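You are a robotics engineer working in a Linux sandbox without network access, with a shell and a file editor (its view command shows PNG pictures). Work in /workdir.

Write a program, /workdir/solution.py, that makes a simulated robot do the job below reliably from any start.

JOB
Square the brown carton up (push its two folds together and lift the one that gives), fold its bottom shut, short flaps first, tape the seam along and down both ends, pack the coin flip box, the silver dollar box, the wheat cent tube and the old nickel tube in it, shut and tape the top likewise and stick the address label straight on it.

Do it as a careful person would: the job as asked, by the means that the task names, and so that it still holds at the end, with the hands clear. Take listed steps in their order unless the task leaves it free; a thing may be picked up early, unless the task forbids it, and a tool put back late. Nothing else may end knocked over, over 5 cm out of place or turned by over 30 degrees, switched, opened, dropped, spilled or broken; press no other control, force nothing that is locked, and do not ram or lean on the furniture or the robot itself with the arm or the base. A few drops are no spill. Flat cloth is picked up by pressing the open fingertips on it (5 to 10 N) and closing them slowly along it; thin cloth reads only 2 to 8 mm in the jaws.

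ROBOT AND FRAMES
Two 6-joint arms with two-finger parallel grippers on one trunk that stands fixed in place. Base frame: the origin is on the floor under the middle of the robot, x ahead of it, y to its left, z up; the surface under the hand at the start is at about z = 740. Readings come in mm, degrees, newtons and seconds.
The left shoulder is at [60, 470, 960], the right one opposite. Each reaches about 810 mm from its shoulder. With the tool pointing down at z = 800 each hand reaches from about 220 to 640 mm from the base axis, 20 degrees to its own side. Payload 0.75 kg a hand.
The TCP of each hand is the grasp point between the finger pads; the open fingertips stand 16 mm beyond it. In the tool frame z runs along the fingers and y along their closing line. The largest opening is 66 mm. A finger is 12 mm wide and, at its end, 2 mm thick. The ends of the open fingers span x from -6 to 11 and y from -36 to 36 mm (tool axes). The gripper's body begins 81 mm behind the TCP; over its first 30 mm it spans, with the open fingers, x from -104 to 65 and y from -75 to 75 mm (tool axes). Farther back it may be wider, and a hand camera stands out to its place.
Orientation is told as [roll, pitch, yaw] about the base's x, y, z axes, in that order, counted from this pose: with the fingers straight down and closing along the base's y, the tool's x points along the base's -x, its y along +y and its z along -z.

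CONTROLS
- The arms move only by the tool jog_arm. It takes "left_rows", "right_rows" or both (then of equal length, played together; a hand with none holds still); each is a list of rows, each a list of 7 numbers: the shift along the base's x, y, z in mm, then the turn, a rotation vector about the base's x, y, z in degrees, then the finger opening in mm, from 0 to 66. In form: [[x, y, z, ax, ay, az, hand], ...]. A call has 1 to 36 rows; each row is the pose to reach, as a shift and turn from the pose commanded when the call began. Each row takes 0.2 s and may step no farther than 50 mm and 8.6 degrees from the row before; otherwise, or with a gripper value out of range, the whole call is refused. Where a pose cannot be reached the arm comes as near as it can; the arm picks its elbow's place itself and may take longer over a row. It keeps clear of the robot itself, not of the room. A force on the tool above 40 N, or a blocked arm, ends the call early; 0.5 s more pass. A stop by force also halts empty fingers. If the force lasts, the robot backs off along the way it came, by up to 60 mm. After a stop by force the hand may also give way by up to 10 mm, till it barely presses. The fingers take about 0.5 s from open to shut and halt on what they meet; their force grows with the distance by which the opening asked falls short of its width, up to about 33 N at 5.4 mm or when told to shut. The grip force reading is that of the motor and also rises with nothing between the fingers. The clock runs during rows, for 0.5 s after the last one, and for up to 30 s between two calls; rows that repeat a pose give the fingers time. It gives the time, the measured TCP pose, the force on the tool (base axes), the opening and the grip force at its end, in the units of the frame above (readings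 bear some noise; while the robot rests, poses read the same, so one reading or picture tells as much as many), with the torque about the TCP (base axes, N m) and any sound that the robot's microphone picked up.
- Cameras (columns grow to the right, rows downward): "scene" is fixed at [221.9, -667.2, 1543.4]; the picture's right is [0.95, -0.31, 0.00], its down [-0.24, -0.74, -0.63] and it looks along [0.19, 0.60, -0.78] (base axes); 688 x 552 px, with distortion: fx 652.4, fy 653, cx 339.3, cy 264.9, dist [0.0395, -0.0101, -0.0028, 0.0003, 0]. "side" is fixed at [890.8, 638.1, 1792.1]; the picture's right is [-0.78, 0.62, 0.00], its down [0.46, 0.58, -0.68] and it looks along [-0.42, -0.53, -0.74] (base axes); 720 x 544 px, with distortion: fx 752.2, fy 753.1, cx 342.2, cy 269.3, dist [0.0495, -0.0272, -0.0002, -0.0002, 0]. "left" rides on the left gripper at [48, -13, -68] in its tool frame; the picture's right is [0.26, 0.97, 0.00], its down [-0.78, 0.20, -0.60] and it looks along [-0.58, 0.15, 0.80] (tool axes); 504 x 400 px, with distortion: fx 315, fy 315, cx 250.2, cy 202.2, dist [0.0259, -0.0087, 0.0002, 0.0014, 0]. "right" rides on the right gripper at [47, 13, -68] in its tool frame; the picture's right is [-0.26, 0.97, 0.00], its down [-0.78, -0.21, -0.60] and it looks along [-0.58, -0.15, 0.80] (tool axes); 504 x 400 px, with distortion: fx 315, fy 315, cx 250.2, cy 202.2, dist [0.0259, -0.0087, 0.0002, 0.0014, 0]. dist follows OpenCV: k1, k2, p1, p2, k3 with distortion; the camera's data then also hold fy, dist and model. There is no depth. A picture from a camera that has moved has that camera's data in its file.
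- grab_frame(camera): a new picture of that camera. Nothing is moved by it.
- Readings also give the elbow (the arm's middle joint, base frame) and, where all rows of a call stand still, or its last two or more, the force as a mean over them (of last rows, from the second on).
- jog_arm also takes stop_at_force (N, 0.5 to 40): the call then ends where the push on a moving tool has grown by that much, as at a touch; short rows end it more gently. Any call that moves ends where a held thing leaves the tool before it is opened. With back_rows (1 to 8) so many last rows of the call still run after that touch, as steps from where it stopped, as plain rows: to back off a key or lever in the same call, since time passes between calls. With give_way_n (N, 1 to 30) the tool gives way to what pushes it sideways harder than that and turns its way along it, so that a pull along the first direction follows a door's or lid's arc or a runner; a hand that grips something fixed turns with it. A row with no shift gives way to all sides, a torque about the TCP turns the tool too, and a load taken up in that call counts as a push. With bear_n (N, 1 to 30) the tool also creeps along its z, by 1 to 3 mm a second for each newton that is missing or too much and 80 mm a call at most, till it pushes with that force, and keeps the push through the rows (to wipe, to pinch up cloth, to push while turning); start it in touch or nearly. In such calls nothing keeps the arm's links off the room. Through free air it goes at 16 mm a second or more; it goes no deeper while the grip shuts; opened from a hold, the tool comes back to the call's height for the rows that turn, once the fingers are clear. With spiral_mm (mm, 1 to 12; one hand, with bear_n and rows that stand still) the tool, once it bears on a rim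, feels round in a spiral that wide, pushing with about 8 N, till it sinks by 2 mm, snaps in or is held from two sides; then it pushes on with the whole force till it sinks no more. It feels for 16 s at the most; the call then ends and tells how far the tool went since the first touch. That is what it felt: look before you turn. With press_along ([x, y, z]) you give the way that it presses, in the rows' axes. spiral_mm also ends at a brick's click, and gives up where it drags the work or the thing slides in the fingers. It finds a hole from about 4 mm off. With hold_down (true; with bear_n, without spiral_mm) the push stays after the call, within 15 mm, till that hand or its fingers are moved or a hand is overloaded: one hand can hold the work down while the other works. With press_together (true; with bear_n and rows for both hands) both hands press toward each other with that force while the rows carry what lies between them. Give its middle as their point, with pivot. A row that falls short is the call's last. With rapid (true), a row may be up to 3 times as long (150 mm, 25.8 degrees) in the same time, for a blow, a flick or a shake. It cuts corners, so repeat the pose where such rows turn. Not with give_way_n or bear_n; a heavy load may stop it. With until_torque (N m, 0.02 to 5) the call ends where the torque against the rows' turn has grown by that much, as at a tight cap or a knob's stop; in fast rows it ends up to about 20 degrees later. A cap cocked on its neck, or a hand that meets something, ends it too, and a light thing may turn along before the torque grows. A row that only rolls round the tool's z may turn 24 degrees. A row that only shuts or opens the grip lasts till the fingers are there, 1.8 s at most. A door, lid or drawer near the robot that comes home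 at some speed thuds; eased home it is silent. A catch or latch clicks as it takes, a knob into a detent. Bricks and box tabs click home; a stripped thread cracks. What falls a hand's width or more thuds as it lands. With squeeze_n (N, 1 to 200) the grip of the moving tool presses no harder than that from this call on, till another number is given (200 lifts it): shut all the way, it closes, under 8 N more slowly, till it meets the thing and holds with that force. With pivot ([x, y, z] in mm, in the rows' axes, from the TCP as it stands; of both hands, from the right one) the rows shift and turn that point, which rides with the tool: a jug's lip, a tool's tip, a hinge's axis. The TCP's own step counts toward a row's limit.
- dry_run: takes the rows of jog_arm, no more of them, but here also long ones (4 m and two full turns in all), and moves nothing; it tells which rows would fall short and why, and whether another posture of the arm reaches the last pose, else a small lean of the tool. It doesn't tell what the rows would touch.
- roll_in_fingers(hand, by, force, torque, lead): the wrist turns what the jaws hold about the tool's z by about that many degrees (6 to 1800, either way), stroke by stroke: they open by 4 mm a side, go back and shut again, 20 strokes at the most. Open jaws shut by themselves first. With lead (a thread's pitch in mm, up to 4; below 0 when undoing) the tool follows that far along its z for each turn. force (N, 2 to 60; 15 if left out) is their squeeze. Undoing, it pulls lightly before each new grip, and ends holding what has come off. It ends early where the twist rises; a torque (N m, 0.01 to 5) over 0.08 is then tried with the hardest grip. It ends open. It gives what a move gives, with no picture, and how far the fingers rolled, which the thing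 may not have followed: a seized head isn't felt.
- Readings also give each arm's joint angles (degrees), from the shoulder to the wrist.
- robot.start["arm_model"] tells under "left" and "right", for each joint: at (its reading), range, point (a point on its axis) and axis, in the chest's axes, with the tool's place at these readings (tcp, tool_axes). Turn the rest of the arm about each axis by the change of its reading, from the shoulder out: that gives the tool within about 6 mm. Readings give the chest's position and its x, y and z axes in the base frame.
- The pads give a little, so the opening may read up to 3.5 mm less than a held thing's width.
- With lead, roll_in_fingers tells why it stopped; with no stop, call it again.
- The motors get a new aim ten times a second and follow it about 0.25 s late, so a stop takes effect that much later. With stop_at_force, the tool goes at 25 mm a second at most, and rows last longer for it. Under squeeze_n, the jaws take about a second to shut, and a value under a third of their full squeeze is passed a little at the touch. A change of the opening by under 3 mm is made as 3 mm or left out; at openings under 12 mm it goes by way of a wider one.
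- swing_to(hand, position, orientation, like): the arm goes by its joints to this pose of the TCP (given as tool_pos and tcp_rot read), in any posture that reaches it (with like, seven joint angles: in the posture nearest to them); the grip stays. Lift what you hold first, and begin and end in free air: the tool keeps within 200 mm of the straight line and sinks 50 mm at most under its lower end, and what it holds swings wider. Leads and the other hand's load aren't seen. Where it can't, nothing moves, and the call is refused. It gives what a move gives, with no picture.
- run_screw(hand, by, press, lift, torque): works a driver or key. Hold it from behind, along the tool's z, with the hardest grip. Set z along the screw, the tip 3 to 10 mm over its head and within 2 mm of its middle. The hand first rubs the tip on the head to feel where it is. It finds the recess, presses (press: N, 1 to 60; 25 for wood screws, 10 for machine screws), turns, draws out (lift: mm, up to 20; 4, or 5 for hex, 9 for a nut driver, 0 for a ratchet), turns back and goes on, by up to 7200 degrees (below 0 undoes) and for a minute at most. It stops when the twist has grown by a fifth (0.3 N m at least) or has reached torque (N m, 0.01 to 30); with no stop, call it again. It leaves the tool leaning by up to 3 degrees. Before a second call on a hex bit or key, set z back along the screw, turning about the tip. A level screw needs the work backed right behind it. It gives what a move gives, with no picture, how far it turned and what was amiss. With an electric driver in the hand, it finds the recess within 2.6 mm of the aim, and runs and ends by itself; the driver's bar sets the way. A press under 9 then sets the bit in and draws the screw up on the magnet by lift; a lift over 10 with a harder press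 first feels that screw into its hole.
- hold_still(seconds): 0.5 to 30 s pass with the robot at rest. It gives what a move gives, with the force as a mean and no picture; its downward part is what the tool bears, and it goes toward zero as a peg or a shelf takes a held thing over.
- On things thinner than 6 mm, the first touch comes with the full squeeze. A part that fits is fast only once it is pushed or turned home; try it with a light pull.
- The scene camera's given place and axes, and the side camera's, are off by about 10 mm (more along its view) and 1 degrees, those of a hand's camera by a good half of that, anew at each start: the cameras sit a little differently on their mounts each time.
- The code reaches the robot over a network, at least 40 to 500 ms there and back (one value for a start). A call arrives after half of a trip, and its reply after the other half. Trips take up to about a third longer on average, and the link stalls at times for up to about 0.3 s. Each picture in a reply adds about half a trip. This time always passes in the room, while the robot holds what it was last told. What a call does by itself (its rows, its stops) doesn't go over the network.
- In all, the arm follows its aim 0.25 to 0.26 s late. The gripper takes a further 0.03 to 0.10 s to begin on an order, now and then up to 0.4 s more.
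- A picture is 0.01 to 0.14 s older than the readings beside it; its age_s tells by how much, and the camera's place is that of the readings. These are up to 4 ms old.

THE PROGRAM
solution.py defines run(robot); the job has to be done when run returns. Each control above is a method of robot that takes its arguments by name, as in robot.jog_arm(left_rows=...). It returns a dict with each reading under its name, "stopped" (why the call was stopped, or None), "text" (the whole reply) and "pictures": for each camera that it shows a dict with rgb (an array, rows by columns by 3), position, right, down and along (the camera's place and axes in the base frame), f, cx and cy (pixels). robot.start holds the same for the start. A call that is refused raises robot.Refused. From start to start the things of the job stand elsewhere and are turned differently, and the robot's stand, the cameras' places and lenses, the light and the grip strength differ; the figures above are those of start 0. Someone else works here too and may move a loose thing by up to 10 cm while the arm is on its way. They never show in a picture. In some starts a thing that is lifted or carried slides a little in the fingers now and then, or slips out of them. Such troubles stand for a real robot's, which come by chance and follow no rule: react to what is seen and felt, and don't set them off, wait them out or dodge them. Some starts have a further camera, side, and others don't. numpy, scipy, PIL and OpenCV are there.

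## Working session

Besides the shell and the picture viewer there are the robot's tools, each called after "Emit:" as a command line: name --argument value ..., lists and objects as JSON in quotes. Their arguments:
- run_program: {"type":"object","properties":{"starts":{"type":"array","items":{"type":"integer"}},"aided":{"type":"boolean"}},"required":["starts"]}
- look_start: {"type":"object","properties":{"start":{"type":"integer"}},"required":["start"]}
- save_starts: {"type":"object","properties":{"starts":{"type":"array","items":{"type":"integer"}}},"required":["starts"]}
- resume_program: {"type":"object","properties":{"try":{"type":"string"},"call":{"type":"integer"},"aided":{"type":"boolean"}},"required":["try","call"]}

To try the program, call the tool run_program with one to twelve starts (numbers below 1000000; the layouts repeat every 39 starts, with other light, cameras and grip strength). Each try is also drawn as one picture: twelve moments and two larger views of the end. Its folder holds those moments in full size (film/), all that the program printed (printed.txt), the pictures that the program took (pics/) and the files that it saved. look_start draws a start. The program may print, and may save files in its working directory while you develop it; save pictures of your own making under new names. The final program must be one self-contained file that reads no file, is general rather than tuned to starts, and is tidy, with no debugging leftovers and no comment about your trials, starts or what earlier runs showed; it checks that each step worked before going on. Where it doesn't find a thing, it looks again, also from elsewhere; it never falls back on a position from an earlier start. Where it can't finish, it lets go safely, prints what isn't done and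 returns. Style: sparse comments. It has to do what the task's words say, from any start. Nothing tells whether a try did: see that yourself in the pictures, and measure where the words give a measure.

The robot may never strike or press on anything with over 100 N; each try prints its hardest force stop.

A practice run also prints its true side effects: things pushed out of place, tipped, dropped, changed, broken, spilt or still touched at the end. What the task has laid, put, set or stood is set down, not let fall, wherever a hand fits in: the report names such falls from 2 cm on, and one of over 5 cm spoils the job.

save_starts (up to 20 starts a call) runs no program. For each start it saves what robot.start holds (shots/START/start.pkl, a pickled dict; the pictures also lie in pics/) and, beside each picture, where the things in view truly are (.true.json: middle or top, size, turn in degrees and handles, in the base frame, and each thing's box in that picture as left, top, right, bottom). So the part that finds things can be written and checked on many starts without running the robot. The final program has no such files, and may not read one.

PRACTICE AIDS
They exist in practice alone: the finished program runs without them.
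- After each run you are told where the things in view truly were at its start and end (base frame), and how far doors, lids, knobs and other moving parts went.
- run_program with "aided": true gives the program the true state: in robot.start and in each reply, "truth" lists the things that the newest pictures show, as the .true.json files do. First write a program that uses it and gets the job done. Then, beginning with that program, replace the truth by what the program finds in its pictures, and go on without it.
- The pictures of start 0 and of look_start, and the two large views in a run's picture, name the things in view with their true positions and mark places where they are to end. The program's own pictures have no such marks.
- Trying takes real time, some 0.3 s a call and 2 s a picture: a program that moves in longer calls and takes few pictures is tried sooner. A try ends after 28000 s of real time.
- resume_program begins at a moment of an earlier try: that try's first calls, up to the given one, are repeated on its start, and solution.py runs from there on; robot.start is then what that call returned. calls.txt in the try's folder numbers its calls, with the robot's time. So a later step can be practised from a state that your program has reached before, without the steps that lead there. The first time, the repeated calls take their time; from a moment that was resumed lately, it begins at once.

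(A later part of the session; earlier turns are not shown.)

Emit:
run_program --starts '[148,149,150,151,152,153,154,157,161]' --aided true

```text
start 148: the program ran to its end; ended at 1485 s after 636 calls; force stops 1, the hardest at 44 N; side effects: swap carton front top is still touched; picture: runs/113_start148/film.png
truly, at the start (base frame, mm): brown carton middle [429.0, -88.0, 742.0], turned -93.0 degrees; coin flip box middle [398.0, 153.0, 768.0], turned -84.0 degrees; brown carton inside top [387.0, -85.0, 818.0], turned -93.0 degrees; silver dollar box middle [307.0, 143.0, 761.0], turned -84.0 degrees; wheat cent tube middle [339.0, 291.0, 762.0], turned -84.0 degrees; old nickel tube middle [346.0, 232.0, 762.0], turned -84.0 degrees; address label middle [545.0, 162.0, 815.0], turned -81.0 degrees; brown carton front bottom flap middle [343.0, -83.0, 742.0], turned to 0.0 degrees (shut 90.0, open 0.0); brown carton left bottom flap middle [349.0, -48.0, 748.0], turned to 0.0 degrees (shut 90.0, open 0.0); brown carton back bottom flap middle [335.0, -233.0, 751.0], turned to 0.0 degrees (shut 90.0, open 0.0); goods board middle [348.0, 210.0, 744.0], turned -84.0 degrees; brown carton left wall middle [431.0, -53.0, 748.0], turned to 2.0 degrees (shut 90.0, open 0.0); brown carton back wall middle [421.0, -237.0, 751.0], turned to 178.0 degrees (shut 90.0, open 0.0); brown carton left top flap middle [514.0, -57.0, 748.0], turned to 0.0 degrees (shut 90.0, open 0.0); brown carton front top flap middle [516.0, -92.0, 742.0], turned to 0.0 degrees (shut 90.0, open 0.0); label feeder middle [571.0, 166.0, 777.0], turned -81.0 degrees
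truly, at the end (base frame, mm): brown carton middle [408.0, -170.0, 790.0], turned 114.0 degrees; coin flip box middle [488.0, -88.0, 768.0], turned -159.0 degrees; silver dollar box middle [531.0, -144.0, 759.0], turned -158.0 degrees; wheat cent tube middle [511.0, -139.0, 785.0], turned -73.0 degrees; old nickel tube middle [499.0, -112.0, 798.0], turned 116.0 degrees; address label middle [545.0, 163.0, 815.0], turned -82.0 degrees; brown carton front top flap middle [413.0, -168.0, 876.0], turned to 6.8 degrees (shut 90.0, open 0.0); brown carton right top flap middle [447.0, -67.0, 852.0], turned to 62.5 degrees (shut 90.0, open 0.0); brown carton left top flap middle [509.0, -208.0, 847.0], turned to 69.8 degrees (shut 90.0, open 0.0); brown carton right wall middle [433.0, -36.0, 790.0], turned to 89.4 degrees (shut 90.0, open 0.0); brown carton back top flap middle [549.0, -106.0, 876.0], turned to -0.6 degrees (shut 90.0, open 0.0); brown carton left wall middle [524.0, -240.0, 790.0], turned to 89.4 degrees (shut 90.0, open 0.0); brown carton back wall middle [548.0, -107.0, 790.0], turned to 90.6 degrees (shut 90.0, open 0.0); brown carton left bottom flap middle [508.0, -206.0, 745.0], turned to 89.7 degrees (shut 90.0, open 0.0); carton leaflet middle [741.0, -166.0, 873.0], turned -82.0 degrees; goods board middle [348.0, 210.0, 744.0], turned -84.0 degrees
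truly, parts that move: brown carton front bottom flap turns from 90 (shut) to 0 (open) degrees: 0 at the start, -0.4 to 90.3 on the way, 90.1 at the end; brown carton left bottom flap turns from 90 (shut) to 0 (open) degrees: 0 at the start, -2.8 to 155 on the way, 89.7 at the end; brown carton back bottom flap turns from 90 (shut) to 0 (open) degrees: 0 at the start, -1.6 to 90.3 on the way, 90 at the end; brown carton left wall turns from 90 (shut) to 0 (open) degrees: 2 at the start, 2 to 135 on the way, 89.4 at the end; brown carton back wall turns from 90 (shut) to 0 (open) degrees: 178 at the start, 45 to 178 on the way, 90.6 at the end; brown carton left top flap turns from 90 (shut) to 0 (open) degrees: 0 at the start, -2.6 to 114.8 on the way, 69.8 at the end; brown carton front top flap turns from 90 (shut) to 0 (open) degrees: 0 at the start, 0 to 6.9 on the way, 6.8 at the end; brown carton back top flap turns from 90 (shut) to 0 (open) degrees: 0 at the start, -2.8 to 1 on the way, -0.6 at the end

start 149: the program ran to its end; ended at 1668 s after 665 calls; force stops 0; side effects: swap carton front top is still touched; picture: runs/113_start149/film.png
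truly, at the start (base frame, mm): brown carton middle [430.0, -169.0, 742.0], turned -110.0 degrees; coin flip box middle [362.0, 212.0, 768.0], turned 60.0 degrees; brown carton inside top [390.0, -154.0, 818.0], turned -110.0 degrees; silver dollar box middle [442.0, 166.0, 761.0], turned 60.0 degrees; wheat cent tube middle [328.0, 65.0, 762.0], turned 60.0 degrees; old nickel tube middle [358.0, 117.0, 762.0], turned 60.0 degrees; address label middle [554.0, 27.0, 815.0], turned -90.0 degrees; goods board middle [369.0, 136.0, 744.0], turned 60.0 degrees; brown carton left bottom flap middle [365.0, -107.0, 748.0], turned to 0.0 degrees (shut 90.0, open 0.0); brown carton front bottom flap middle [349.0, -139.0, 742.0], turned to 0.0 degrees (shut 90.0, open 0.0); brown carton back bottom flap middle [297.0, -280.0, 751.0], turned to 0.0 degrees (shut 90.0, open 0.0); brown carton left wall middle [442.0, -136.0, 748.0], turned to 2.0 degrees (shut 90.0, open 0.0); label feeder middle [580.0, 26.0, 777.0], turned -90.0 degrees; brown carton right bottom flap middle [289.0, -314.0, 744.0], turned to -0.0 degrees (shut 90.0, open 0.0); brown carton back wall middle [378.0, -309.0, 751.0], turned to 178.0 degrees (shut 90.0, open 0.0); brown carton right wall middle [366.0, -343.0, 744.0], turned to 2.0 degrees (shut 90.0, open 0.0)
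truly, at the end (base frame, mm): brown carton middle [406.0, -174.0, 790.0], turned 101.0 degrees; wheat cent tube middle [521.0, -200.0, 787.0], turned -79.0 degrees; old nickel tube middle [498.0, -110.0, 801.0], turned -84.0 degrees; address label middle [565.0, 41.0, 816.0], turned -97.0 degrees; brown carton front top flap middle [407.0, -174.0, 876.0], turned to 1.5 degrees (shut 90.0, open 0.0); brown carton right top flap middle [467.0, -83.0, 852.0], turned to 61.6 degrees (shut 90.0, open 0.0); brown carton right wall middle [460.0, -50.0, 790.0], turned to 89.4 degrees (shut 90.0, open 0.0); brown carton back top flap middle [557.0, -145.0, 876.0], turned to -0.4 degrees (shut 90.0, open 0.0); brown carton left top flap middle [495.0, -235.0, 848.0], turned to 68.6 degrees (shut 90.0, open 0.0); brown carton back wall middle [556.0, -145.0, 790.0], turned to 90.6 degrees (shut 90.0, open 0.0); brown carton left bottom flap middle [494.0, -232.0, 745.0], turned to 89.7 degrees (shut 90.0, open 0.0); brown carton left wall middle [502.0, -269.0, 790.0], turned to 89.4 degrees (shut 90.0, open 0.0); label feeder middle [580.0, 27.0, 777.0], turned -90.0 degrees; goods board middle [369.0, 136.0, 744.0], turned 60.0 degrees; red tape gun middle [477.0, -595.0, 769.0], turned 7.0 degrees; carton leaflet middle [708.0, -267.0, 873.0], turned -93.0 degrees
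truly, parts that move: brown carton left bottom flap turns from 90 (shut) to 0 (open) degrees: 0 at the start, -1.1 to 135.7 on the way, 89.7 at the end; brown carton front bottom flap turns from 90 (shut) to 0 (open) degrees: 0 at the start, -2.6 to 90.3 on the way, 90 at the end; brown carton back bottom flap turns from 90 (shut) to 0 (open) degrees: 0 at the start, -1.7 to 90.3 on the way, 90 at the end; brown carton left wall turns from 90 (shut) to 0 (open) degrees: 2 at the start, 2 to 135 on the way, 89.4 at the end; brown carton right bottom flap turns from 90 (shut) to 0 (open) degrees: -0 at the start, -0 to 154.5 on the way, 89.7 at the end; brown carton back wall turns from 90 (shut) to 0 (open) degrees: 178 at the start, 45 to 178 on the way, 90.6 at the end; brown carton right wall turns from 90 (shut) to 0 (open) degrees: 2 at the start, 2 to 135 on the way, 89.4 at the end; brown carton left top flap turns from 90 (shut) to 0 (open) degrees: 0 at the start, -2.9 to 114.7 on the way, 68.6 at the end

start 150: the program ran to its end; ended at 1615 s after 608 calls; force stops 1, the hardest at 42 N; side effects: swap carton front top is still touched; picture: runs/113_start150/film.png
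truly, at the start (base frame, mm): brown carton middle [479.0, -84.0, 742.0], turned -77.0 degrees; coin flip box middle [456.0, 189.0, 768.0], turned 0.0 degrees; brown carton inside top [438.0, -93.0, 818.0], turned -77.0 degrees; silver dollar box middle [456.0, 97.0, 761.0], turned 0.0 degrees; wheat cent tube middle [312.0, 145.0, 762.0], turned 0.0 degrees; old nickel tube middle [372.0, 145.0, 762.0], turned 0.0 degrees; address label middle [623.0, 147.0, 815.0], turned -111.0 degrees; brown carton back bottom flap middle [427.0, -249.0, 751.0], turned to 0.0 degrees (shut 90.0, open 0.0); brown carton front bottom flap middle [394.0, -102.0, 742.0], turned to 0.0 degrees (shut 90.0, open 0.0); brown carton left bottom flap middle [391.0, -67.0, 748.0], turned to 0.0 degrees (shut 90.0, open 0.0); brown carton right bottom flap middle [438.0, -282.0, 744.0], turned to -0.0 degrees (shut 90.0, open 0.0); brown carton back wall middle [511.0, -230.0, 751.0], turned to 178.0 degrees (shut 90.0, open 0.0); brown carton left wall middle [471.0, -49.0, 748.0], turned to 2.0 degrees (shut 90.0, open 0.0); brown carton right wall middle [519.0, -264.0, 744.0], turned to 2.0 degrees (shut 90.0, open 0.0); brown carton back top flap middle [595.0, -211.0, 751.0], turned to 0.0 degrees (shut 90.0, open 0.0); brown carton front top flap middle [563.0, -65.0, 742.0], turned to 0.0 degrees (shut 90.0, open 0.0)
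truly, at the end (base frame, mm): brown carton middle [438.0, -153.0, 790.0], turned 112.0 degrees; wheat cent tube middle [555.0, -155.0, 787.0], turned -67.0 degrees; old nickel tube middle [515.0, -71.0, 801.0], turned -75.0 degrees; address label middle [623.0, 147.0, 815.0], turned -111.0 degrees; brown carton front top flap middle [443.0, -152.0, 877.0], turned to 6.8 degrees (shut 90.0, open 0.0); brown carton right top flap middle [480.0, -51.0, 852.0], turned to 62.6 degrees (shut 90.0, open 0.0); brown carton left top flap middle [538.0, -194.0, 847.0], turned to 69.9 degrees (shut 90.0, open 0.0); brown carton right wall middle [466.0, -20.0, 790.0], turned to 89.4 degrees (shut 90.0, open 0.0); brown carton right bottom flap middle [481.0, -55.0, 746.0], turned to 89.7 degrees (shut 90.0, open 0.0); brown carton back top flap middle [581.0, -93.0, 876.0], turned to -0.9 degrees (shut 90.0, open 0.0); brown carton left wall middle [552.0, -227.0, 790.0], turned to 89.4 degrees (shut 90.0, open 0.0); brown carton back wall middle [580.0, -94.0, 790.0], turned to 90.6 degrees (shut 90.0, open 0.0); brown carton back bottom flap middle [544.0, -108.0, 742.0], turned to 90.0 degrees (shut 90.0, open 0.0); goods board middle [394.0, 144.0, 744.0], turned 0.0 degrees; label feeder middle [647.0, 138.0, 777.0], turned -111.0 degrees; carton leaflet middle [788.0, -185.0, 873.0], turned -98.0 degrees
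truly, parts that move: brown carton back bottom flap turns from 90 (shut) to 0 (open) degrees: 0 at the start, -1.7 to 90.4 on the way, 90 at the end; brown carton front bottom flap turns from 90 (shut) to 0 (open) degrees: 0 at the start, -1.1 to 90.3 on the way, 90 at the end; brown carton left bottom flap turns from 90 (shut) to 0 (open) degrees: 0 at the start, -3.4 to 153.7 on the way, 89.7 at the end; brown carton right bottom flap turns from 90 (shut) to 0 (open) degrees: -0 at the start, -0.6 to 152.9 on the way, 89.7 at the end; brown carton back wall turns from 90 (shut) to 0 (open) degrees: 178 at the start, 45 to 178 on the way, 90.6 at the end; brown carton left wall turns from 90 (shut) to 0 (open) degrees: 2 at the start, 2 to 135 on the way, 89.4 at the end; brown carton right wall turns from 90 (shut) to 0 (open) degrees: 2 at the start, 2 to 135 on the way, 89.4 at the end; brown carton back top flap turns from 90 (shut) to 0 (open) degrees: 0 at the start, -1.8 to 0.9 on the way, -0.9 at the end

start 151: the program ran to its end; ended at 1562 s after 620 calls; force stops 0; side effects: swap carton front top is still touched; picture: runs/113_start151/film.png
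truly, at the start (base frame, mm): brown carton middle [440.0, -99.0, 742.0], turned -89.0 degrees; coin flip box middle [447.0, 195.0, 768.0], turned 2.0 degrees; brown carton inside top [398.0, -100.0, 818.0], turned -89.0 degrees; silver dollar box middle [450.0, 104.0, 761.0], turned 2.0 degrees; wheat cent tube middle [304.0, 148.0, 762.0], turned 2.0 degrees; old nickel tube middle [364.0, 149.0, 762.0], turned 2.0 degrees; address label middle [571.0, 213.0, 815.0], turned -100.0 degrees; brown carton left bottom flap middle [357.0, -66.0, 748.0], turned to 0.0 degrees (shut 90.0, open 0.0); brown carton front bottom flap middle [353.0, -101.0, 742.0], turned to 0.0 degrees (shut 90.0, open 0.0); brown carton back bottom flap middle [356.0, -251.0, 751.0], turned to 0.0 degrees (shut 90.0, open 0.0); brown carton left wall middle [439.0, -64.0, 748.0], turned to 2.0 degrees (shut 90.0, open 0.0); brown carton back wall middle [443.0, -249.0, 751.0], turned to 178.0 degrees (shut 90.0, open 0.0); brown carton right bottom flap middle [361.0, -286.0, 744.0], turned to -0.0 degrees (shut 90.0, open 0.0); brown carton right wall middle [443.0, -284.0, 744.0], turned to 2.0 degrees (shut 90.0, open 0.0); brown carton left top flap middle [522.0, -62.0, 748.0], turned to 0.0 degrees (shut 90.0, open 0.0); brown carton front top flap middle [526.0, -98.0, 742.0], turned to 0.0 degrees (shut 90.0, open 0.0)
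truly, at the end (base frame, mm): brown carton middle [360.0, -103.0, 790.0], turned 82.0 degrees; coin flip box middle [473.0, -76.0, 767.0], turned -14.0 degrees; silver dollar box middle [469.0, -159.0, 760.0], turned -14.0 degrees; wheat cent tube middle [461.0, -165.0, 787.0], turned -101.0 degrees; old nickel tube middle [473.0, -76.0, 801.0], turned -108.0 degrees; address label middle [571.0, 213.0, 815.0], turned -100.0 degrees; brown carton left top flap middle [425.0, -189.0, 848.0], turned to 68.7 degrees (shut 90.0, open 0.0); brown carton left wall middle [421.0, -224.0, 790.0], turned to 89.4 degrees (shut 90.0, open 0.0); brown carton front top flap middle [362.0, -104.0, 876.0], turned to 2.5 degrees (shut 90.0, open 0.0); brown carton right top flap middle [447.0, -36.0, 852.0], turned to 61.7 degrees (shut 90.0, open 0.0); brown carton left bottom flap middle [426.0, -186.0, 745.0], turned to 89.7 degrees (shut 90.0, open 0.0); brown carton back top flap middle [513.0, -124.0, 876.0], turned to -0.9 degrees (shut 90.0, open 0.0); brown carton right wall middle [452.0, -3.0, 790.0], turned to 89.4 degrees (shut 90.0, open 0.0); brown carton back wall middle [512.0, -124.0, 790.0], turned to 90.6 degrees (shut 90.0, open 0.0); brown carton front bottom flap middle [398.0, -109.0, 742.0], turned to 90.0 degrees (shut 90.0, open 0.0); brown carton back bottom flap middle [475.0, -118.0, 742.0], turned to 90.0 degrees (shut 90.0, open 0.0)
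truly, parts that move: brown carton left bottom flap turns from 90 (shut) to 0 (open) degrees: 0 at the start, 0 to 157.1 on the way, 89.7 at the end; brown carton front bottom flap turns from 90 (shut) to 0 (open) degrees: 0 at the start, -1.2 to 90.3 on the way, 90 at the end; brown carton back bottom flap turns from 90 (shut) to 0 (open) degrees: 0 at the start, -1.7 to 90.3 on the way, 90 at the end; brown carton left wall turns from 90 (shut) to 0 (open) degrees: 2 at the start, 2 to 135 on the way, 89.4 at the end; brown carton back wall turns from 90 (shut) to 0 (open) degrees: 178 at the start, 45 to 178 on the way, 90.6 at the end; brown carton right bottom flap turns from 90 (shut) to 0 (open) degrees: -0 at the start, -0.2 to 156 on the way, 89.7 at the end; brown carton right wall turns from 90 (shut) to 0 (open) degrees: 2 at the start, 2 to 135 on the way, 89.4 at the end; brown carton left top flap turns from 90 (shut) to 0 (open) degrees: 0 at the start, -1.6 to 114.8 on the way, 68.7 at the end

start 152: the program ran to its end; ended at 861 s after 386 calls; force stops 0; side effects: none; picture: runs/113_start152/film.png
truly, at the start (base frame, mm): brown carton middle [451.0, -81.0, 742.0], turned -84.0 degrees; coin flip box middle [325.0, 411.0, 768.0], turned 77.0 degrees; brown carton inside top [409.0, -86.0, 818.0], turned -84.0 degrees; silver dollar box middle [414.0, 390.0, 761.0], turned 77.0 degrees; wheat cent tube middle [334.0, 261.0, 762.0], turned 77.0 degrees; old nickel tube middle [348.0, 320.0, 762.0], turned 77.0 degrees; address label middle [576.0, 206.0, 815.0], turned -99.0 degrees; brown carton left bottom flap middle [365.0, -55.0, 748.0], turned to 0.0 degrees (shut 90.0, open 0.0); brown carton front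 bottom flap middle [365.0, -91.0, 742.0], turned to 0.0 degrees (shut 90.0, open 0.0); brown carton left wall middle [447.0, -46.0, 748.0], turned to 2.0 degrees (shut 90.0, open 0.0); goods board middle [353.0, 341.0, 744.0], turned 77.0 degrees; label feeder middle [602.0, 202.0, 777.0], turned -99.0 degrees; brown carton back bottom flap middle [382.0, -240.0, 751.0], turned to 0.0 degrees (shut 90.0, open 0.0); brown carton left top flap middle [529.0, -37.0, 748.0], turned to 0.0 degrees (shut 90.0, open 0.0); brown carton front top flap middle [536.0, -71.0, 742.0], turned to 0.0 degrees (shut 90.0, open 0.0); brown carton back wall middle [467.0, -230.0, 751.0], turned to 178.0 degrees (shut 90.0, open 0.0)
truly, at the end (base frame, mm): brown carton middle [370.0, -187.0, 790.0], turned 124.0 degrees; coin flip box middle [290.0, 375.0, 775.0], turned 96.0 degrees; silver dollar box middle [414.0, 390.0, 761.0], turned 77.0 degrees; wheat cent tube middle [334.0, 261.0, 762.0], turned 77.0 degrees; old nickel tube middle [348.0, 319.0, 762.0], turned 78.0 degrees; address label middle [576.0, 206.0, 815.0], turned -99.0 degrees; goods board middle [353.0, 341.0, 744.0], turned 77.0 degrees; brown carton front top flap middle [371.0, -187.0, 876.0], turned to 1.1 degrees (shut 90.0, open 0.0); brown carton right top flap middle [370.0, -49.0, 872.0], turned to -0.0 degrees (shut 90.0, open 0.0); brown carton back top flap middle [495.0, -96.0, 876.0], turned to -0.2 degrees (shut 90.0, open 0.0); brown carton left top flap middle [495.0, -234.0, 872.0], turned to 0.0 degrees (shut 90.0, open 0.0); brown carton right wall middle [370.0, -49.0, 790.0], turned to 87.6 degrees (shut 90.0, open 0.0); brown carton front bottom flap middle [402.0, -166.0, 742.0], turned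 to 90.3 degrees (shut 90.0, open 0.0); brown carton right bottom flap middle [392.0, -80.0, 746.0], turned to 90.0 degrees (shut 90.0, open 0.0); brown carton left wall middle [495.0, -234.0, 790.0], turned to 87.6 degrees (shut 90.0, open 0.0); brown carton back wall middle [494.0, -96.0, 790.0], turned to 92.4 degrees (shut 90.0, open 0.0)
truly, parts that move: brown carton left bottom flap turns from 90 (shut) to 0 (open) degrees: 0 at the start, -0.6 to 156.2 on the way, 90 at the end; brown carton front bottom flap turns from 90 (shut) to 0 (open) degrees: 0 at the start, -2 to 90.3 on the way, 90.3 at the end; brown carton left wall turns from 90 (shut) to 0 (open) degrees: 2 at the start, 2 to 135 on the way, 87.6 at the end; brown carton back bottom flap turns from 90 (shut) to 0 (open) degrees: 0 at the start, -1.7 to 90.3 on the way, 90 at the end; brown carton left top flap turns from 90 (shut) to 0 (open) degrees: 0 at the start, 0 to 0 on the way, 0 at the end; brown carton front top flap turns from 90 (shut) to 0 (open) degrees: 0 at the start, 0 to 2.9 on the way, 1.1 at the end; brown carton back wall turns from 90 (shut) to 0 (open) degrees: 178 at the start, 45 to 178 on the way, 92.4 at the end; brown carton back top flap turns from 90 (shut) to 0 (open) degrees: 0 at the start, -5 to 0.7 on the way, -0.2 at the end

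start 153: the program ran to its end; ended at 1112 s after 490 calls; force stops 0; side effects: none; picture: runs/113_start153/film.png
truly, at the start (base frame, mm): brown carton middle [474.0, -132.0, 742.0], turned -88.0 degrees; coin flip box middle [489.0, 119.0, 768.0], turned -91.0 degrees; brown carton inside top [432.0, -133.0, 818.0], turned -88.0 degrees; silver dollar box middle [397.0, 120.0, 761.0], turned -91.0 degrees; wheat cent tube middle [447.0, 264.0, 762.0], turned -91.0 degrees; old nickel tube middle [447.0, 204.0, 762.0], turned -91.0 degrees; address label middle [630.0, 119.0, 815.0], turned -66.0 degrees; goods board middle [446.0, 182.0, 744.0], turned -91.0 degrees; brown carton left bottom flap middle [391.0, -100.0, 748.0], turned to 0.0 degrees (shut 90.0, open 0.0); brown carton front bottom flap middle [388.0, -135.0, 742.0], turned to 0.0 degrees (shut 90.0, open 0.0); brown carton left wall middle [473.0, -97.0, 748.0], turned to 2.0 degrees (shut 90.0, open 0.0); brown carton back bottom flap middle [393.0, -285.0, 751.0], turned to 0.0 degrees (shut 90.0, open 0.0); brown carton left top flap middle [556.0, -94.0, 748.0], turned to 0.0 degrees (shut 90.0, open 0.0); brown carton back wall middle [479.0, -282.0, 751.0], turned to 178.0 degrees (shut 90.0, open 0.0); brown carton right bottom flap middle [398.0, -320.0, 744.0], turned to -0.0 degrees (shut 90.0, open 0.0); brown carton front top flap middle [561.0, -129.0, 742.0], turned to 0.0 degrees (shut 90.0, open 0.0)
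truly, at the end (base frame, mm): brown carton middle [374.0, -206.0, 790.0], turned 124.0 degrees; coin flip box middle [431.0, -106.0, 767.0], turned -144.0 degrees; silver dollar box middle [487.0, -174.0, 760.0], turned 123.0 degrees; wheat cent tube middle [321.0, 67.0, 754.0], turned -9.0 degrees; old nickel tube middle [447.0, 204.0, 762.0], turned -91.0 degrees; address label middle [630.0, 119.0, 815.0], turned -66.0 degrees; brown carton right top flap middle [372.0, -67.0, 872.0], turned to -0.0 degrees (shut 90.0, open 0.0); brown carton right wall middle [372.0, -67.0, 790.0], turned to 87.4 degrees (shut 90.0, open 0.0); brown carton right bottom flap middle [395.0, -98.0, 746.0], turned to 89.9 degrees (shut 90.0, open 0.0); goods board middle [446.0, 182.0, 744.0], turned -91.0 degrees; brown carton back top flap middle [497.0, -113.0, 876.0], turned to -0.8 degrees (shut 90.0, open 0.0); brown carton front top flap middle [374.0, -205.0, 876.0], turned to 0.8 degrees (shut 90.0, open 0.0); brown carton back wall middle [497.0, -114.0, 790.0], turned to 92.6 degrees (shut 90.0, open 0.0); brown carton back bottom flap middle [465.0, -135.0, 742.0], turned to 90.0 degrees (shut 90.0, open 0.0); brown carton front bottom flap middle [405.0, -184.0, 742.0], turned to 90.3 degrees (shut 90.0, open 0.0); brown carton left bottom flap middle [476.0, -221.0, 746.0], turned to 89.9 degrees (shut 90.0, open 0.0)
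truly, parts that move: brown carton left bottom flap turns from 90 (shut) to 0 (open) degrees: 0 at the start, -1.2 to 155 on the way, 89.9 at the end; brown carton front bottom flap turns from 90 (shut) to 0 (open) degrees: 0 at the start, -1 to 90.3 on the way, 90.3 at the end; brown carton left wall turns from 90 (shut) to 0 (open) degrees: 2 at the start, 2 to 135 on the way, 87.4 at the end; brown carton back bottom flap turns from 90 (shut) to 0 (open) degrees: 0 at the start, -1.6 to 90.4 on the way, 90 at the end; brown carton left top flap turns from 90 (shut) to 0 (open) degrees: 0 at the start, 0 to 0 on the way, 0 at the end; brown carton back wall turns from 90 (shut) to 0 (open) degrees: 178 at the start, 45 to 178 on the way, 92.6 at the end; brown carton right bottom flap turns from 90 (shut) to 0 (open) degrees: -0 at the start, -1.9 to 153.3 on the way, 89.9 at the end; brown carton front top flap turns from 90 (shut) to 0 (open) degrees: 0 at the start, 0 to 1.5 on the way, 0.8 at the end

start 154: the program ran to its end; ended at 1789 s after 743 calls; force stops 0; side effects: swap carton left top is still touched; swap carton front top is still touched; picture: runs/113_start154/film.png
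truly, at the start (base frame, mm): brown carton middle [375.0, -90.0, 742.0], turned -81.0 degrees; coin flip box middle [372.0, 292.0, 768.0], turned 72.0 degrees; brown carton inside top [333.0, -96.0, 818.0], turned -81.0 degrees; silver dollar box middle [459.0, 264.0, 761.0], turned 72.0 degrees; wheat cent tube middle [368.0, 142.0, 762.0], turned 72.0 degrees; old nickel tube middle [387.0, 199.0, 762.0], turned 72.0 degrees; address label middle [586.0, 147.0, 815.0], turned -73.0 degrees; brown carton left bottom flap middle [288.0, -67.0, 748.0], turned to 0.0 degrees (shut 90.0, open 0.0); brown carton front bottom flap middle [290.0, -103.0, 742.0], turned to 0.0 degrees (shut 90.0, open 0.0); brown carton left wall middle [370.0, -55.0, 748.0], turned to 2.0 degrees (shut 90.0, open 0.0); goods board middle [394.0, 220.0, 744.0], turned 72.0 degrees; brown carton back bottom flap middle [312.0, -251.0, 751.0], turned to 0.0 degrees (shut 90.0, open 0.0); brown carton left top flap middle [451.0, -43.0, 748.0], turned to 0.0 degrees (shut 90.0, open 0.0); brown carton back wall middle [397.0, -238.0, 751.0], turned to 178.0 degrees (shut 90.0, open 0.0); brown carton front top flap middle [460.0, -77.0, 742.0], turned to 0.0 degrees (shut 90.0, open 0.0); brown carton back top flap middle [483.0, -225.0, 751.0], turned to 0.0 degrees (shut 90.0, open 0.0)
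truly, at the end (base frame, mm): brown carton middle [384.0, -112.0, 790.0], turned 82.0 degrees; coin flip box middle [499.0, -79.0, 767.0], turned 164.0 degrees; silver dollar box middle [496.0, -167.0, 760.0], turned -13.0 degrees; wheat cent tube middle [483.0, -169.0, 787.0], turned -99.0 degrees; old nickel tube middle [495.0, -80.0, 801.0], turned 71.0 degrees; address label middle [586.0, 147.0, 815.0], turned -73.0 degrees; brown carton left top flap middle [450.0, -195.0, 828.0], turned to 99.1 degrees (shut 90.0, open 0.0); brown carton left wall middle [446.0, -232.0, 790.0], turned to 89.5 degrees (shut 90.0, open 0.0); brown carton left bottom flap middle [450.0, -194.0, 745.0], turned to 89.7 degrees (shut 90.0, open 0.0); brown carton front top flap middle [388.0, -112.0, 876.0], turned to 5.0 degrees (shut 90.0, open 0.0); brown carton right top flap middle [471.0, -44.0, 852.0], turned to 61.6 degrees (shut 90.0, open 0.0); brown carton back top flap middle [537.0, -131.0, 876.0], turned to -0.6 degrees (shut 90.0, open 0.0); brown carton back wall middle [537.0, -131.0, 790.0], turned to 90.5 degrees (shut 90.0, open 0.0); brown carton front bottom flap middle [422.0, -117.0, 742.0], turned to 90.0 degrees (shut 90.0, open 0.0); brown carton right wall middle [476.0, -11.0, 790.0], turned to 89.5 degrees (shut 90.0, open 0.0); label feeder middle [611.0, 155.0, 777.0], turned -73.0 degrees
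truly, parts that move: brown carton left bottom flap turns from 90 (shut) to 0 (open) degrees: 0 at the start, -4.9 to 156 on the way, 89.7 at the end; brown carton front bottom flap turns from 90 (shut) to 0 (open) degrees: 0 at the start, -1.4 to 90.3 on the way, 90 at the end; brown carton left wall turns from 90 (shut) to 0 (open) degrees: 2 at the start, 2 to 135 on the way, 89.5 at the end; brown carton back bottom flap turns from 90 (shut) to 0 (open) degrees: 0 at the start, -1.7 to 90.3 on the way, 90 at the end; brown carton left top flap turns from 90 (shut) to 0 (open) degrees: 0 at the start, -3.5 to 114.8 on the way, 99.1 at the end; brown carton back wall turns from 90 (shut) to 0 (open) degrees: 178 at the start, 45 to 178 on the way, 90.5 at the end; brown carton front top flap turns from 90 (shut) to 0 (open) degrees: 0 at the start, -1.1 to 6.9 on the way, 5 at the end; brown carton back top flap turns from 90 (shut) to 0 (open) degrees: 0 at the start, -4.6 to 1.1 on the way, -0.6 at the end

start 157: the program ran to its end; ended at 536 s after 199 calls; force stops 0; side effects: none; picture: runs/113_start157/film.png
truly, at the start (base frame, mm): brown carton middle [533.0, -236.0, 742.0], turned -101.0 degrees; coin flip box middle [431.0, 148.0, 768.0], turned 77.0 degrees; brown carton inside top [492.0, -228.0, 818.0], turned -101.0 degrees; silver dollar box middle [521.0, 127.0, 761.0], turned 77.0 degrees; wheat cent tube middle [441.0, -2.0, 762.0], turned 77.0 degrees; old nickel tube middle [455.0, 56.0, 762.0], turned 77.0 degrees; address label middle [661.0, 89.0, 815.0], turned -90.0 degrees; brown carton left bottom flap middle [459.0, -185.0, 748.0], turned to 0.0 degrees (shut 90.0, open 0.0); brown carton front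 bottom flap middle [448.0, -219.0, 742.0], turned to 0.0 degrees (shut 90.0, open 0.0); goods board middle [460.0, 77.0, 744.0], turned 77.0 degrees; brown carton left wall middle [540.0, -201.0, 748.0], turned to 2.0 degrees (shut 90.0, open 0.0); brown carton back bottom flap middle [420.0, -366.0, 751.0], turned to 0.0 degrees (shut 90.0, open 0.0); brown carton right bottom flap middle [417.0, -401.0, 744.0], turned to -0.0 degrees (shut 90.0, open 0.0); brown carton back wall middle [504.0, -383.0, 751.0], turned to 178.0 degrees (shut 90.0, open 0.0); brown carton left top flap middle [621.0, -217.0, 748.0], turned to 0.0 degrees (shut 90.0, open 0.0); brown carton right wall middle [497.0, -418.0, 744.0], turned to 2.0 degrees (shut 90.0, open 0.0)
truly, at the end (base frame, mm): brown carton middle [493.0, -114.0, 864.0], turned 168.0 degrees; coin flip box middle [431.0, 148.0, 768.0], turned 77.0 degrees; brown carton inside top [477.0, -189.0, 906.0], turned 168.0 degrees; silver dollar box middle [521.0, 127.0, 761.0], turned 77.0 degrees; wheat cent tube middle [442.0, 0.0, 762.0], turned 79.0 degrees; old nickel tube middle [455.0, 56.0, 762.0], turned 77.0 degrees; address label middle [661.0, 89.0, 815.0], turned -90.0 degrees; brown carton right bottom flap middle [335.0, -148.0, 946.0], turned to 0.0 degrees (shut 90.0, open 0.0); brown carton back bottom flap middle [394.0, -231.0, 950.0], turned to -0.1 degrees (shut 90.0, open 0.0); brown carton right wall middle [334.0, -148.0, 864.0], turned to 61.4 degrees (shut 90.0, open 0.0); brown carton front bottom flap middle [493.0, -113.0, 950.0], turned to -2.2 degrees (shut 90.0, open 0.0); brown carton back wall middle [394.0, -231.0, 864.0], turned to 118.6 degrees (shut 90.0, open 0.0); brown carton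 left bottom flap middle [548.0, -193.0, 946.0], turned to 9.1 degrees (shut 90.0, open 0.0); brown carton right top flap middle [335.0, -148.0, 782.0], turned to -0.0 degrees (shut 90.0, open 0.0); brown carton back top flap middle [394.0, -231.0, 778.0], turned to 0.1 degrees (shut 90.0, open 0.0); brown carton left wall middle [552.0, -197.0, 864.0], turned to 61.4 degrees (shut 90.0, open 0.0)
truly, parts that move: brown carton left bottom flap turns from 90 (shut) to 0 (open) degrees: 0 at the start, -1.7 to 14.8 on the way, 9.1 at the end; brown carton front bottom flap turns from 90 (shut) to 0 (open) degrees: 0 at the start, -3.3 to 0.1 on the way, -2.2 at the end; brown carton left wall turns from 90 (shut) to 0 (open) degrees: 2 at the start, 2 to 135 on the way, 61.4 at the end; brown carton back bottom flap turns from 90 (shut) to 0 (open) degrees: 0 at the start, -1.7 to 2.4 on the way, -0.1 at the end; brown carton right bottom flap turns from 90 (shut) to 0 (open) degrees: -0 at the start, -0 to -0 on the way, 0 at the end; brown carton back wall turns from 90 (shut) to 0 (open) degrees: 178 at the start, 45 to 178 on the way, 118.6 at the end; brown carton left top flap turns from 90 (shut) to 0 (open) degrees: 0 at the start, 0 to 0 on the way, 0 at the end; brown carton right wall turns from 90 (shut) to 0 (open) degrees: 2 at the start, 2 to 135 on the way, 61.4 at the end

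start 161: the program ran to its end; ended at 1658 s after 652 calls; force stops 1, the hardest at 40 N; side effects: swap carton left top is still touched; picture: runs/113_start161/film.png
truly, at the start (base frame, mm): brown carton middle [471.0, -133.0, 742.0], turned -94.0 degrees; coin flip box middle [474.0, 116.0, 768.0], turned -88.0 degrees; brown carton inside top [429.0, -130.0, 818.0], turned -94.0 degrees; silver dollar box middle [382.0, 113.0, 761.0], turned -88.0 degrees; wheat cent tube middle [426.0, 258.0, 762.0], turned -88.0 degrees; old nickel tube middle [428.0, 198.0, 762.0], turned -88.0 degrees; address label middle [570.0, 165.0, 815.0], turned -85.0 degrees; goods board middle [428.0, 176.0, 744.0], turned -88.0 degrees; brown carton left bottom flap middle [392.0, -92.0, 748.0], turned to 0.0 degrees (shut 90.0, open 0.0); brown carton front bottom flap middle [385.0, -127.0, 742.0], turned to 0.0 degrees (shut 90.0, open 0.0); brown carton left wall middle [474.0, -98.0, 748.0], turned to 2.0 degrees (shut 90.0, open 0.0); label feeder middle [596.0, 167.0, 777.0], turned -85.0 degrees; brown carton back bottom flap middle [374.0, -276.0, 751.0], turned to 0.0 degrees (shut 90.0, open 0.0); brown carton right bottom flap middle [375.0, -312.0, 744.0], turned to -0.0 degrees (shut 90.0, open 0.0); brown carton back wall middle [460.0, -283.0, 751.0], turned to 178.0 degrees (shut 90.0, open 0.0); brown carton left top flap middle [556.0, -104.0, 748.0], turned to 0.0 degrees (shut 90.0, open 0.0)
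truly, at the end (base frame, mm): brown carton middle [393.0, -85.0, 790.0], turned 83.0 degrees; coin flip box middle [507.0, -54.0, 767.0], turned -18.0 degrees; wheat cent tube middle [493.0, -147.0, 787.0], turned -97.0 degrees; old nickel tube middle [503.0, -55.0, 801.0], turned -110.0 degrees; address label middle [571.0, 165.0, 815.0], turned -85.0 degrees; brown carton left top flap middle [459.0, -168.0, 826.0], turned to 101.6 degrees (shut 90.0, open 0.0); brown carton left wall middle [455.0, -205.0, 790.0], turned to 89.4 degrees (shut 90.0, open 0.0); brown carton left bottom flap middle [459.0, -167.0, 745.0], turned to 89.7 degrees (shut 90.0, open 0.0); brown carton right top flap middle [479.0, -17.0, 852.0], turned to 61.6 degrees (shut 90.0, open 0.0); brown carton front top flap middle [393.0, -85.0, 876.0], turned to 0.2 degrees (shut 90.0, open 0.0); brown carton back top flap middle [545.0, -103.0, 876.0], turned to 0.1 degrees (shut 90.0, open 0.0); brown carton back wall middle [545.0, -103.0, 790.0], turned to 90.6 degrees (shut 90.0, open 0.0); brown carton front bottom flap middle [430.0, -90.0, 742.0], turned to 90.0 degrees (shut 90.0, open 0.0); brown carton back bottom flap middle [507.0, -98.0, 742.0], turned to 90.0 degrees (shut 90.0, open 0.0); brown carton right wall middle [483.0, 17.0, 790.0], turned to 89.4 degrees (shut 90.0, open 0.0); brown carton right bottom flap middle [478.0, -21.0, 745.0], turned to 89.7 degrees (shut 90.0, open 0.0)
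truly, parts that move: brown carton left bottom flap turns from 90 (shut) to 0 (open) degrees: 0 at the start, -0.6 to 153.7 on the way, 89.7 at the end; brown carton front bottom flap turns from 90 (shut) to 0 (open) degrees: 0 at the start, -0.9 to 90.3 on the way, 90 at the end; brown carton left wall turns from 90 (shut) to 0 (open) degrees: 2 at the start, 2 to 135 on the way, 89.4 at the end; brown carton back bottom flap turns from 90 (shut) to 0 (open) degrees: 0 at the start, -1.7 to 90.4 on the way, 90 at the end; brown carton right bottom flap turns from 90 (shut) to 0 (open) degrees: -0 at the start, -2.3 to 154.6 on the way, 89.7 at the end; brown carton back wall turns from 90 (shut) to 0 (open) degrees: 178 at the start, 45 to 178 on the way, 90.6 at the end; brown carton left top flap turns from 90 (shut) to 0 (open) degrees: 0 at the start, -2.8 to 114.7 on the way, 101.6 at the end; brown carton front top flap turns from 90 (shut) to 0 (open) degrees: 0 at the start, 0 to 6.8 on the way, 0.2 at the end
```

```bash
cd /workdir; cat tools/brief.sh; for s in 152 153 157; do echo "=== $s"; grep -a -v '^\s*$' runs/113_start$s/out.txt | cut -c1-190 | sed -n '11,200p' | awk -v s=$s 'BEGIN{p=(s==157)} /== 3 turn_over/{p=1} p' | head -48; done
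```

```text
# brief.sh RUN: troubles, tapes and ends of each start
cd /workdir
for d in runs/$1_start*; do echo "=== $d"; grep -h "TROUBLE\|STOP\|TEXT\|EXC\|MISSED\|Error\|Failed\|label\|doubts\|heard\|tape \[" $d/out.txt | grep -v "left the tool" | awk '/tape \[/ && NF>9 {m=999; for(i=2;i<=NF;i++){x=$i; gsub(/[\[\]]/,"",x); if(x!="" && x+0<m) m=x+0}; printf " top min %d",m; next} /tape \[/ {printf "%s",$0; t++; if(t%2==0) print ""; next} {print}' | sed 's/ times .*//; s/heard//g; s/\[ *\([-0-9.]*\) *[-0-9.]* *\([-0-9.]*\) *\]   /(\1,\2)/g' | cut -c1-${2:-170}; done
=== 152
SAVED 3 call 228 t 562.7 == 3 turn_over done, real 54
#233 coin flip box [318.8 412.6  77.3 747.8  70.   54.   40. ] m44 err [-6.2  1.6  0.3 -0.2] 
  grip l 41.4 32.9N #242 coin flip box [312.7 384.7  -7.  744.1  70.   54.   40. ] m20 err [-11.3   7.7  81.   -3.9] 
#248 coin flip box [325.5 379.6  90.8 749.7  70.   54.   40. ] m27 err [ 1.5  2.6 -1.2  1.7] 
  TROUBLE pack_good the coin flip box is not between the fingers
#258 box [ 430.8 -138.8  123.9   87.8   -0.2   -4.3    0.2   -3.8] m26 true l-0(2,0,0) r0(5,-0,0) n1(3,2,0) f-0(3,-1,0)
#263 coin flip box [311.6 380.8  94.4 756.9  70.   54.   40. ] m21 err [-12.4   3.8   2.4   8.9] 
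#269 coin flip box [322.6 380.2  92.5 754.8  70.   54.   40. ] m24 err [-1.4  3.2  0.5  6.8] 
  TROUBLE pack_good the coin flip box has been moved
#279 box [ 430.7 -138.8  123.8   87.3   -0.    -2.5    1.5   -3.6] m26 true l-0(2,0,0) r0(5,-0,0) n1(3,2,0) f-0(3,-1,0)
#284 coin flip box [311.4 379.9  94.3 757.8  70.   54.   40. ] m23 err [-12.6   2.9   2.3   9.8] 
  grip l 38.5 32.5N #290 coin flip box [305.2 380.6  96.1 756.9  70.   54.   40. ] m21 err [-12.8   3.6   4.1   8.9] 
  TROUBLE pack_good the coin flip box is not between the fingers
#303 box [ 430.6 -138.7  123.8   87.6    0.2   -2.8   -0.    -3.3] m26 true l-0(2,0,0) r0(5,-0,0) n1(3,2,0) f-0(3,-1,0)
#308 coin flip box [304.9 379.6  95.3 758.2  70.   54.   40. ] m23 err [-13.1   2.6   3.3  10.2] 
  grip l 38.5 33.5N #314 coin flip box [297.3 379.   94.3 758.6  70.   54.   40. ] m23 err [-12.7   2.    0.3  10.6] 
  TROUBLE pack_good the coin flip box is not between the fingers
#327 box [ 430.6 -139.3  124.1   87.8   -0.4   -2.8    1.9   -3.8] m27 true l-0(1,-0,0) r0(5,-0,0) n1(3,2,0) f-0(3,-2,0)
#332 coin flip box [297.2 377.7  94.2 760.5  70.   54.   40. ] m22 err [-12.8   0.7   0.2  12.5] 
  grip l 38.5 33.2N #338 coin flip box [289.8 378.6  94.5 758.8  70.   54.   40. ] m25 err [-13.2   1.6   1.5  10.8] 
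  TROUBLE pack_good the coin flip box is not between the fingers
#351 box [ 430.6 -139.   124.3   88.2    0.    -2.8   -0.    -3.4] m26 true l-0(1,-1,0) r0(5,0,0) n1(3,2,0) f-0(2,-2,0)
#356 coin flip box [290.  379.1  95.3 757.2  70.   54.   40. ] m24 err [-13.    2.1   2.3   9.2] 
  grip l 38.5 33.4N #362 coin flip box [284.5 377.3  95.7 760.   70.   54.   40. ] m24 err [-12.5   1.3   2.7  12. ] 
  TROUBLE pack_good the coin flip box is not between the fingers
#375 box [ 430.6 -139.3  124.1   87.7   -0.3   -3.4    1.3   -4.2] m27 true l-0(1,-0,0) r0(5,-0,0) n1(3,2,0) f-0(3,-2,0)
#380 coin flip box [284.6 377.5  96.1 759.8  70.   54.   40. ] m24 err [-12.4   1.5   3.1  11.8] 
  grip l 38.5 33.2N #386 coin flip box [277.8 376.2  99.  757.8  70.   54.   40. ] m24 err [-12.2   1.2   3.    9.8] 
  TROUBLE pack_good the coin flip box is not between the fingers
_good, name, along, self.places[under][6] if under else 0, tries=7, then=self.make_ready)
    ~~~~~~~~~~~~^^^^^^^^^^^^^^^^^^^^^^^^^^^^^^^^^^^^^^^^^^^^^^^^^^^^^^^^^^^^^^^^^^^^^^^^^^^^^^^^^^^^^^^^^^^^^^^^^^^
  File "/workdir/dev/sol.py", line 1884, in attempt
    return step(*arguments)
  File "/workdir/dev/sol.py", line 2329, in pack_good
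    self.hand_over(name, tilt)
    ~~~~~~~~~~~~~~^^^^^^^^^^^^
  File "/workdir/dev/sol.py", line 2285, in hand_over
    self.take_good(left, name, tilt)
    ~~~~~~~~~~~~~~^^^^^^^^^^^^^^^^^^
  File "/workdir/dev/sol.py", line 2275, in take_good
    raise Failed(f'the {name} is not between the fingers')
sol.Failed: the coin flip box is not between the fingers
doubts [] times {'swing_to': [9.0, 7.0, 7.0, 0.0], 'jog_arm': [226.0, 765.0, 853.0, 577.0], 'grab_frame': [151.0, 129.0, 0.0, 0.0]}
=== 153
SAVED 3 call 257 t 662.5 == 3 turn_over done, real 60
#262 coin flip box [480.9 119.8  89.4 748.2  70.   54.   40. ] m41 err [-8.1  0.8  0.4  0.2] 
  grip l 52.4 32.4N #276 coin flip box [313.5  64.9 100.4 739.4  70.   54.   40. ] m17 err [-7.5 -0.1  0.4 -0.6] 
  grip r 52.4 32.4N   check box [ 429.9 -161.4  124.8   87.9   -0.2   -0.6   -2.2   -2.3] 23.057743
  shows coin flip box [np.int64(174)]
#293 silver dollar box [389.  121.2  89.2 746.9  54.   54.   26. ] m41 err [-8.   1.2  0.2 -1.1] 
  grip l 53.1 33.3N #308 silver dollar box [312.6  22.4  60.  739.3  54.   54.   26. ] m30 err [-7.4  0.4  0.  -0.7] 
  grip r 53.1 32.4N   check box [ 431.5 -161.2  124.6   87.9   -3.2   -0.2   -3.3   -1. ] 23.048023
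  shows silver dollar box [np.int64(203)]
#326 wheat cent tube [439.2 265.  179.5 745.7  85.   28.   28. ] m29 err [-7.8  1.   0.5 -2.3] 
  grip l 27.4 33.1N #340 wheat cent tube [319.4  61.1  79.8 742.6  85.   28.   28. ] m9 err [-1.6 -5.9 -1.2  2.6] MISSED
#346 wheat cent tube [313.3  67.9  81.7 740.3  85.   28.   28. ] m16 err [-7.7  0.9  0.7  0.3] 
  TROUBLE pack_good the wheat cent tube has been moved
#359 box [ 426.  -157.8  123.8   87.2   -0.1   -3.1   -0.7   -4.2] m22 true l-0(4,-6,0) r0(8,-7,0) n1(7,-5,0) f-1(7,-8,0)
#364 wheat cent tube [315.7  74.7  81.4 735.3  85.   28.   28. ] m9 err [-5.3  7.7  0.4 -4.7] MISSED
#370 wheat cent tube [314.   66.6  81.7 737.7  85.   28.   28. ] m16 err [-7.  -0.4  0.7 -2.3] 
  TROUBLE pack_good the wheat cent tube has been moved
#383 box [ 426.4 -158.4  123.8   87.5   -0.8   -3.3    1.    -4.2] m22 true l-0(4,-6,0) r0(8,-7,0) n1(7,-5,0) f-1(6,-8,0)
#388 wheat cent tube [316.4  78.2  82.1 733.8  85.   28.   28. ] m11 err [-4.6 11.2  1.1 -6.2] MISSED
#394 wheat cent tube [315.6  65.8  82.  734.6  85.   28.   28. ] m16 err [-5.4 -1.2  1.  -5.4] 
  TROUBLE pack_good the wheat cent tube has been moved
#407 box [ 426.2 -158.   123.9   87.6    0.4   -2.6   -0.6   -4.7] m22 true l-0(4,-6,0) r0(8,-7,0) n1(8,-5,0) f-1(6,-8,0)
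#412 wheat cent tube [315.6  70.4  81.  733.4  85.   28.   28. ] m12 err [-5.4  3.4  0.  -6.6] MISSED
#418 wheat cent tube [314.   67.   81.7 737.6  85.   28.   28. ] m16 err [-7.   0.   0.7 -2.4] 
  TROUBLE pack_good the wheat cent tube has been moved
#431 box [ 426.2 -158.4  123.9   87.4   -0.5   -2.8   -0.8   -5. ] m22 true l-0(4,-6,0) r0(8,-7,0) n1(7,-5,0) f-1(6,-9,0)
#436 wheat cent tube [316.6  80.4  81.6 733.8  85.   28.   28. ] m10 err [-4.4 13.4  0.6 -6.2] MISSED
#442 wheat cent tube [314.3  66.9  81.  737.2  85.   28.   28. ] m17 err [-6.7 -0.1  0.  -2.8] 
  TROUBLE pack_good the wheat cent tube has been moved
#455 box [ 425.9 -157.9  123.9   87.5    0.7   -5.1    1.3   -5. ] m23 true l-0(4,-6,0) r0(8,-7,0) n1(8,-5,0) f-1(7,-9,0)
#460 wheat cent tube [317.2  80.3  81.  733.1  85.   28.   28. ] m10 err [-3.8 13.3  0.  -6.9] MISSED
#466 wheat cent tube [313.6  67.3  81.9 738.6  85.   28.   28. ] m16 err [-7.4  0.3  0.9 -1.4] 
  TROUBLE pack_good the wheat cent tube has been moved
#479 box [ 426.4 -158.3  123.9   87.9    0.2   -3.6    1.3   -4.1] m22 true l-0(4,-6,0) r0(8,-7,0) n1(8,-5,0) f-1(5,-8,0)
#484 wheat cent tube [316.   76.1  81.6 734.1  85.   28.   28. ] m10 err [-5.   9.1  0.6 -5.9] MISSED
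#490 wheat cent tube [313.9  67.4  82.2 739.7  85.   28.   28. ] m16 err [-7.1  0.4  1.2 -0.3] 
  TROUBLE pack_good the wheat cent tube has been moved
p.__name__} done, real {time.time()-t0:.0f}')
                    ~~~~^^
  File "/workdir/dev/sol.py", line 2349, in pack
    self.attempt(self.pack_good, name, along, self.places[under][6] if under else 0, tries=7, then=self.make_ready)
    ~~~~~~~~~~~~^^^^^^^^^^^^^^^^^^^^^^^^^^^^^^^^^^^^^^^^^^^^^^^^^^^^^^^^^^^^^^^^^^^^^^^^^^^^^^^^^^^^^^^^^^^^^^^^^^^
  File "/workdir/dev/sol.py", line 1884, in attempt
    return step(*arguments)
  File "/workdir/dev/sol.py", line 2330, in pack_good
    self.take_good(right, name)
    ~~~~~~~~~~~~~~^^^^^^^^^^^^^
  File "/workdir/dev/sol.py", line 2266, in take_good
=== 157
SAVED 0 call 48 t 87.8 == 0 survey done, real 706
#53 carton [ 515.8 -313.9 -101.5] m23 err [-2.9 -4.3 -0.5] 
#60 carton [ 412.1 -282.5 -101.9] m23 err [-3.3 -3.1  0.1] 
#68 carton [ 411.9 -280.2 -102. ] m25 err [-3.5 -0.8 -0. ] 
  buckle [  45.   30. -105.] 4 real 2.9   opened [-17.4 -86.  122.5] [ 5.1  2.8 -1.6]
#82 sleeve [ 422.9 -223.2  -98.6   82.9] true m20 ([427.0, -221.0, 742.0], -98.0, 0) 84.0 96.0 84.0
#99 box [ 450.3 -195.4  126.3   96.5   -0.9   -2.5   -1.6   -3.3] m22 true l0(-2,-4,0) r1(2,-6,0) n-0(3,-3,0) f0(-2,-7,0)
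SAVED 1 call 99 t 248.2 == 1 square_up done, real 217
#110 box [ 425.  -158.   128.1   95.4   -1.8   12.6   -1.5   -3.7] m22 true l0(-4,-4,0) r15(-0,-7,0) n-0(-3,-4,0) f-1(-1,-7,0)
#124 box [ 449.3 -174.4  156.9  113.3   -0.9    9.4   -1.    -4.2] m22 true l0(1,-4,0) r13(4,-7,0) n-0(2,-4,0) f-3(3,-6,0)
  TROUBLE shut_short_flaps the left arm cannot reach that far
#134 box [ 450.3 -174.5  157.2  113.1   -0.4   10.2   -1.1   -4. ] m22 true l0(0,-4,0) r13(3,-6,0) n-0(0,-4,0) f-3(3,-6,0)
#149 box [ 436.3 -173.3  167.5  115.2   -0.6    7.5   -1.9   -3.3] m20 true l0(1,-4,0) r10(4,-5,0) n-0(1,-3,0) f-2(4,-6,0)
  TROUBLE shut_short_flaps the left arm cannot reach that far
#159 box [ 436.3 -172.4  167.4  116.3   -0.7    6.1   -2.4   -4.1] m21 true l0(1,-3,0) r10(4,-4,0) n-0(3,-1,0) f-2(2,-6,0)
#174 box [ 438.4 -175.4  167.5  117.6   -1.6    5.4   -3.    -1.3] m20 true l0(0,-4,0) r9(3,-4,0) n-0(2,-2,0) f-2(2,-6,0)
  TROUBLE shut_short_flaps the left arm cannot reach that far
#184 box [ 438.1 -174.4  167.3  117.5    0.1    4.7   -3.7   -1.8] m20 true l0(1,-3,0) r9(4,-3,0) n-0(3,-1,0) f-2(3,-5,0)
#199 box [ 439.7 -176.8  167.3  116.8   -3.1    5.2   -1.8   -3.5] m20 true l0(2,-5,0) r9(4,-5,0) n-0(1,-4,0) f-2(4,-6,0)
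  TROUBLE shut_short_flaps the left arm cannot reach that far
ile "/workdir/dev/sol.py", line 2092, in shut_short_flaps
    (self.fold_short_flap if angle < 42 else self.crease_short_flap)(name)
    ~~~~~~~~~~~~~~~~~~~~~~~~~~~~~~~~~~~~~~~~~~~~~~~~~~~~~~~~~~~~~~~~^^^^^^
  File "/workdir/dev/sol.py", line 2062, in fold_short_flap
    self.pinch(left, hold)
    ~~~~~~~~~~^^^^^^^^^^^^
  File "/workdir/dev/sol.py", line 1920, in pinch
    self.approach(arm, ways[0])
    ~~~~~~~~~~~~~^^^^^^^^^^^^^^
  File "/workdir/dev/sol.py", line 1850, in approach
    self.travel(arm, way)
    ~~~~~~~~~~~^^^^^^^^^^
  File "/workdir/dev/sol.py", line 348, in travel
    raise Failed(f'the {arm.name} arm cannot reach that far')
sol.Failed: the left arm cannot reach that far
doubts [] times {'swing_to': [2.0, 2.0, 2.0, 0.0], 'jog_arm': [121.0, 377.0, 534.0, 341.0], 'grab_frame': [76.0, 63.0, 0.0, 0.0]}
```

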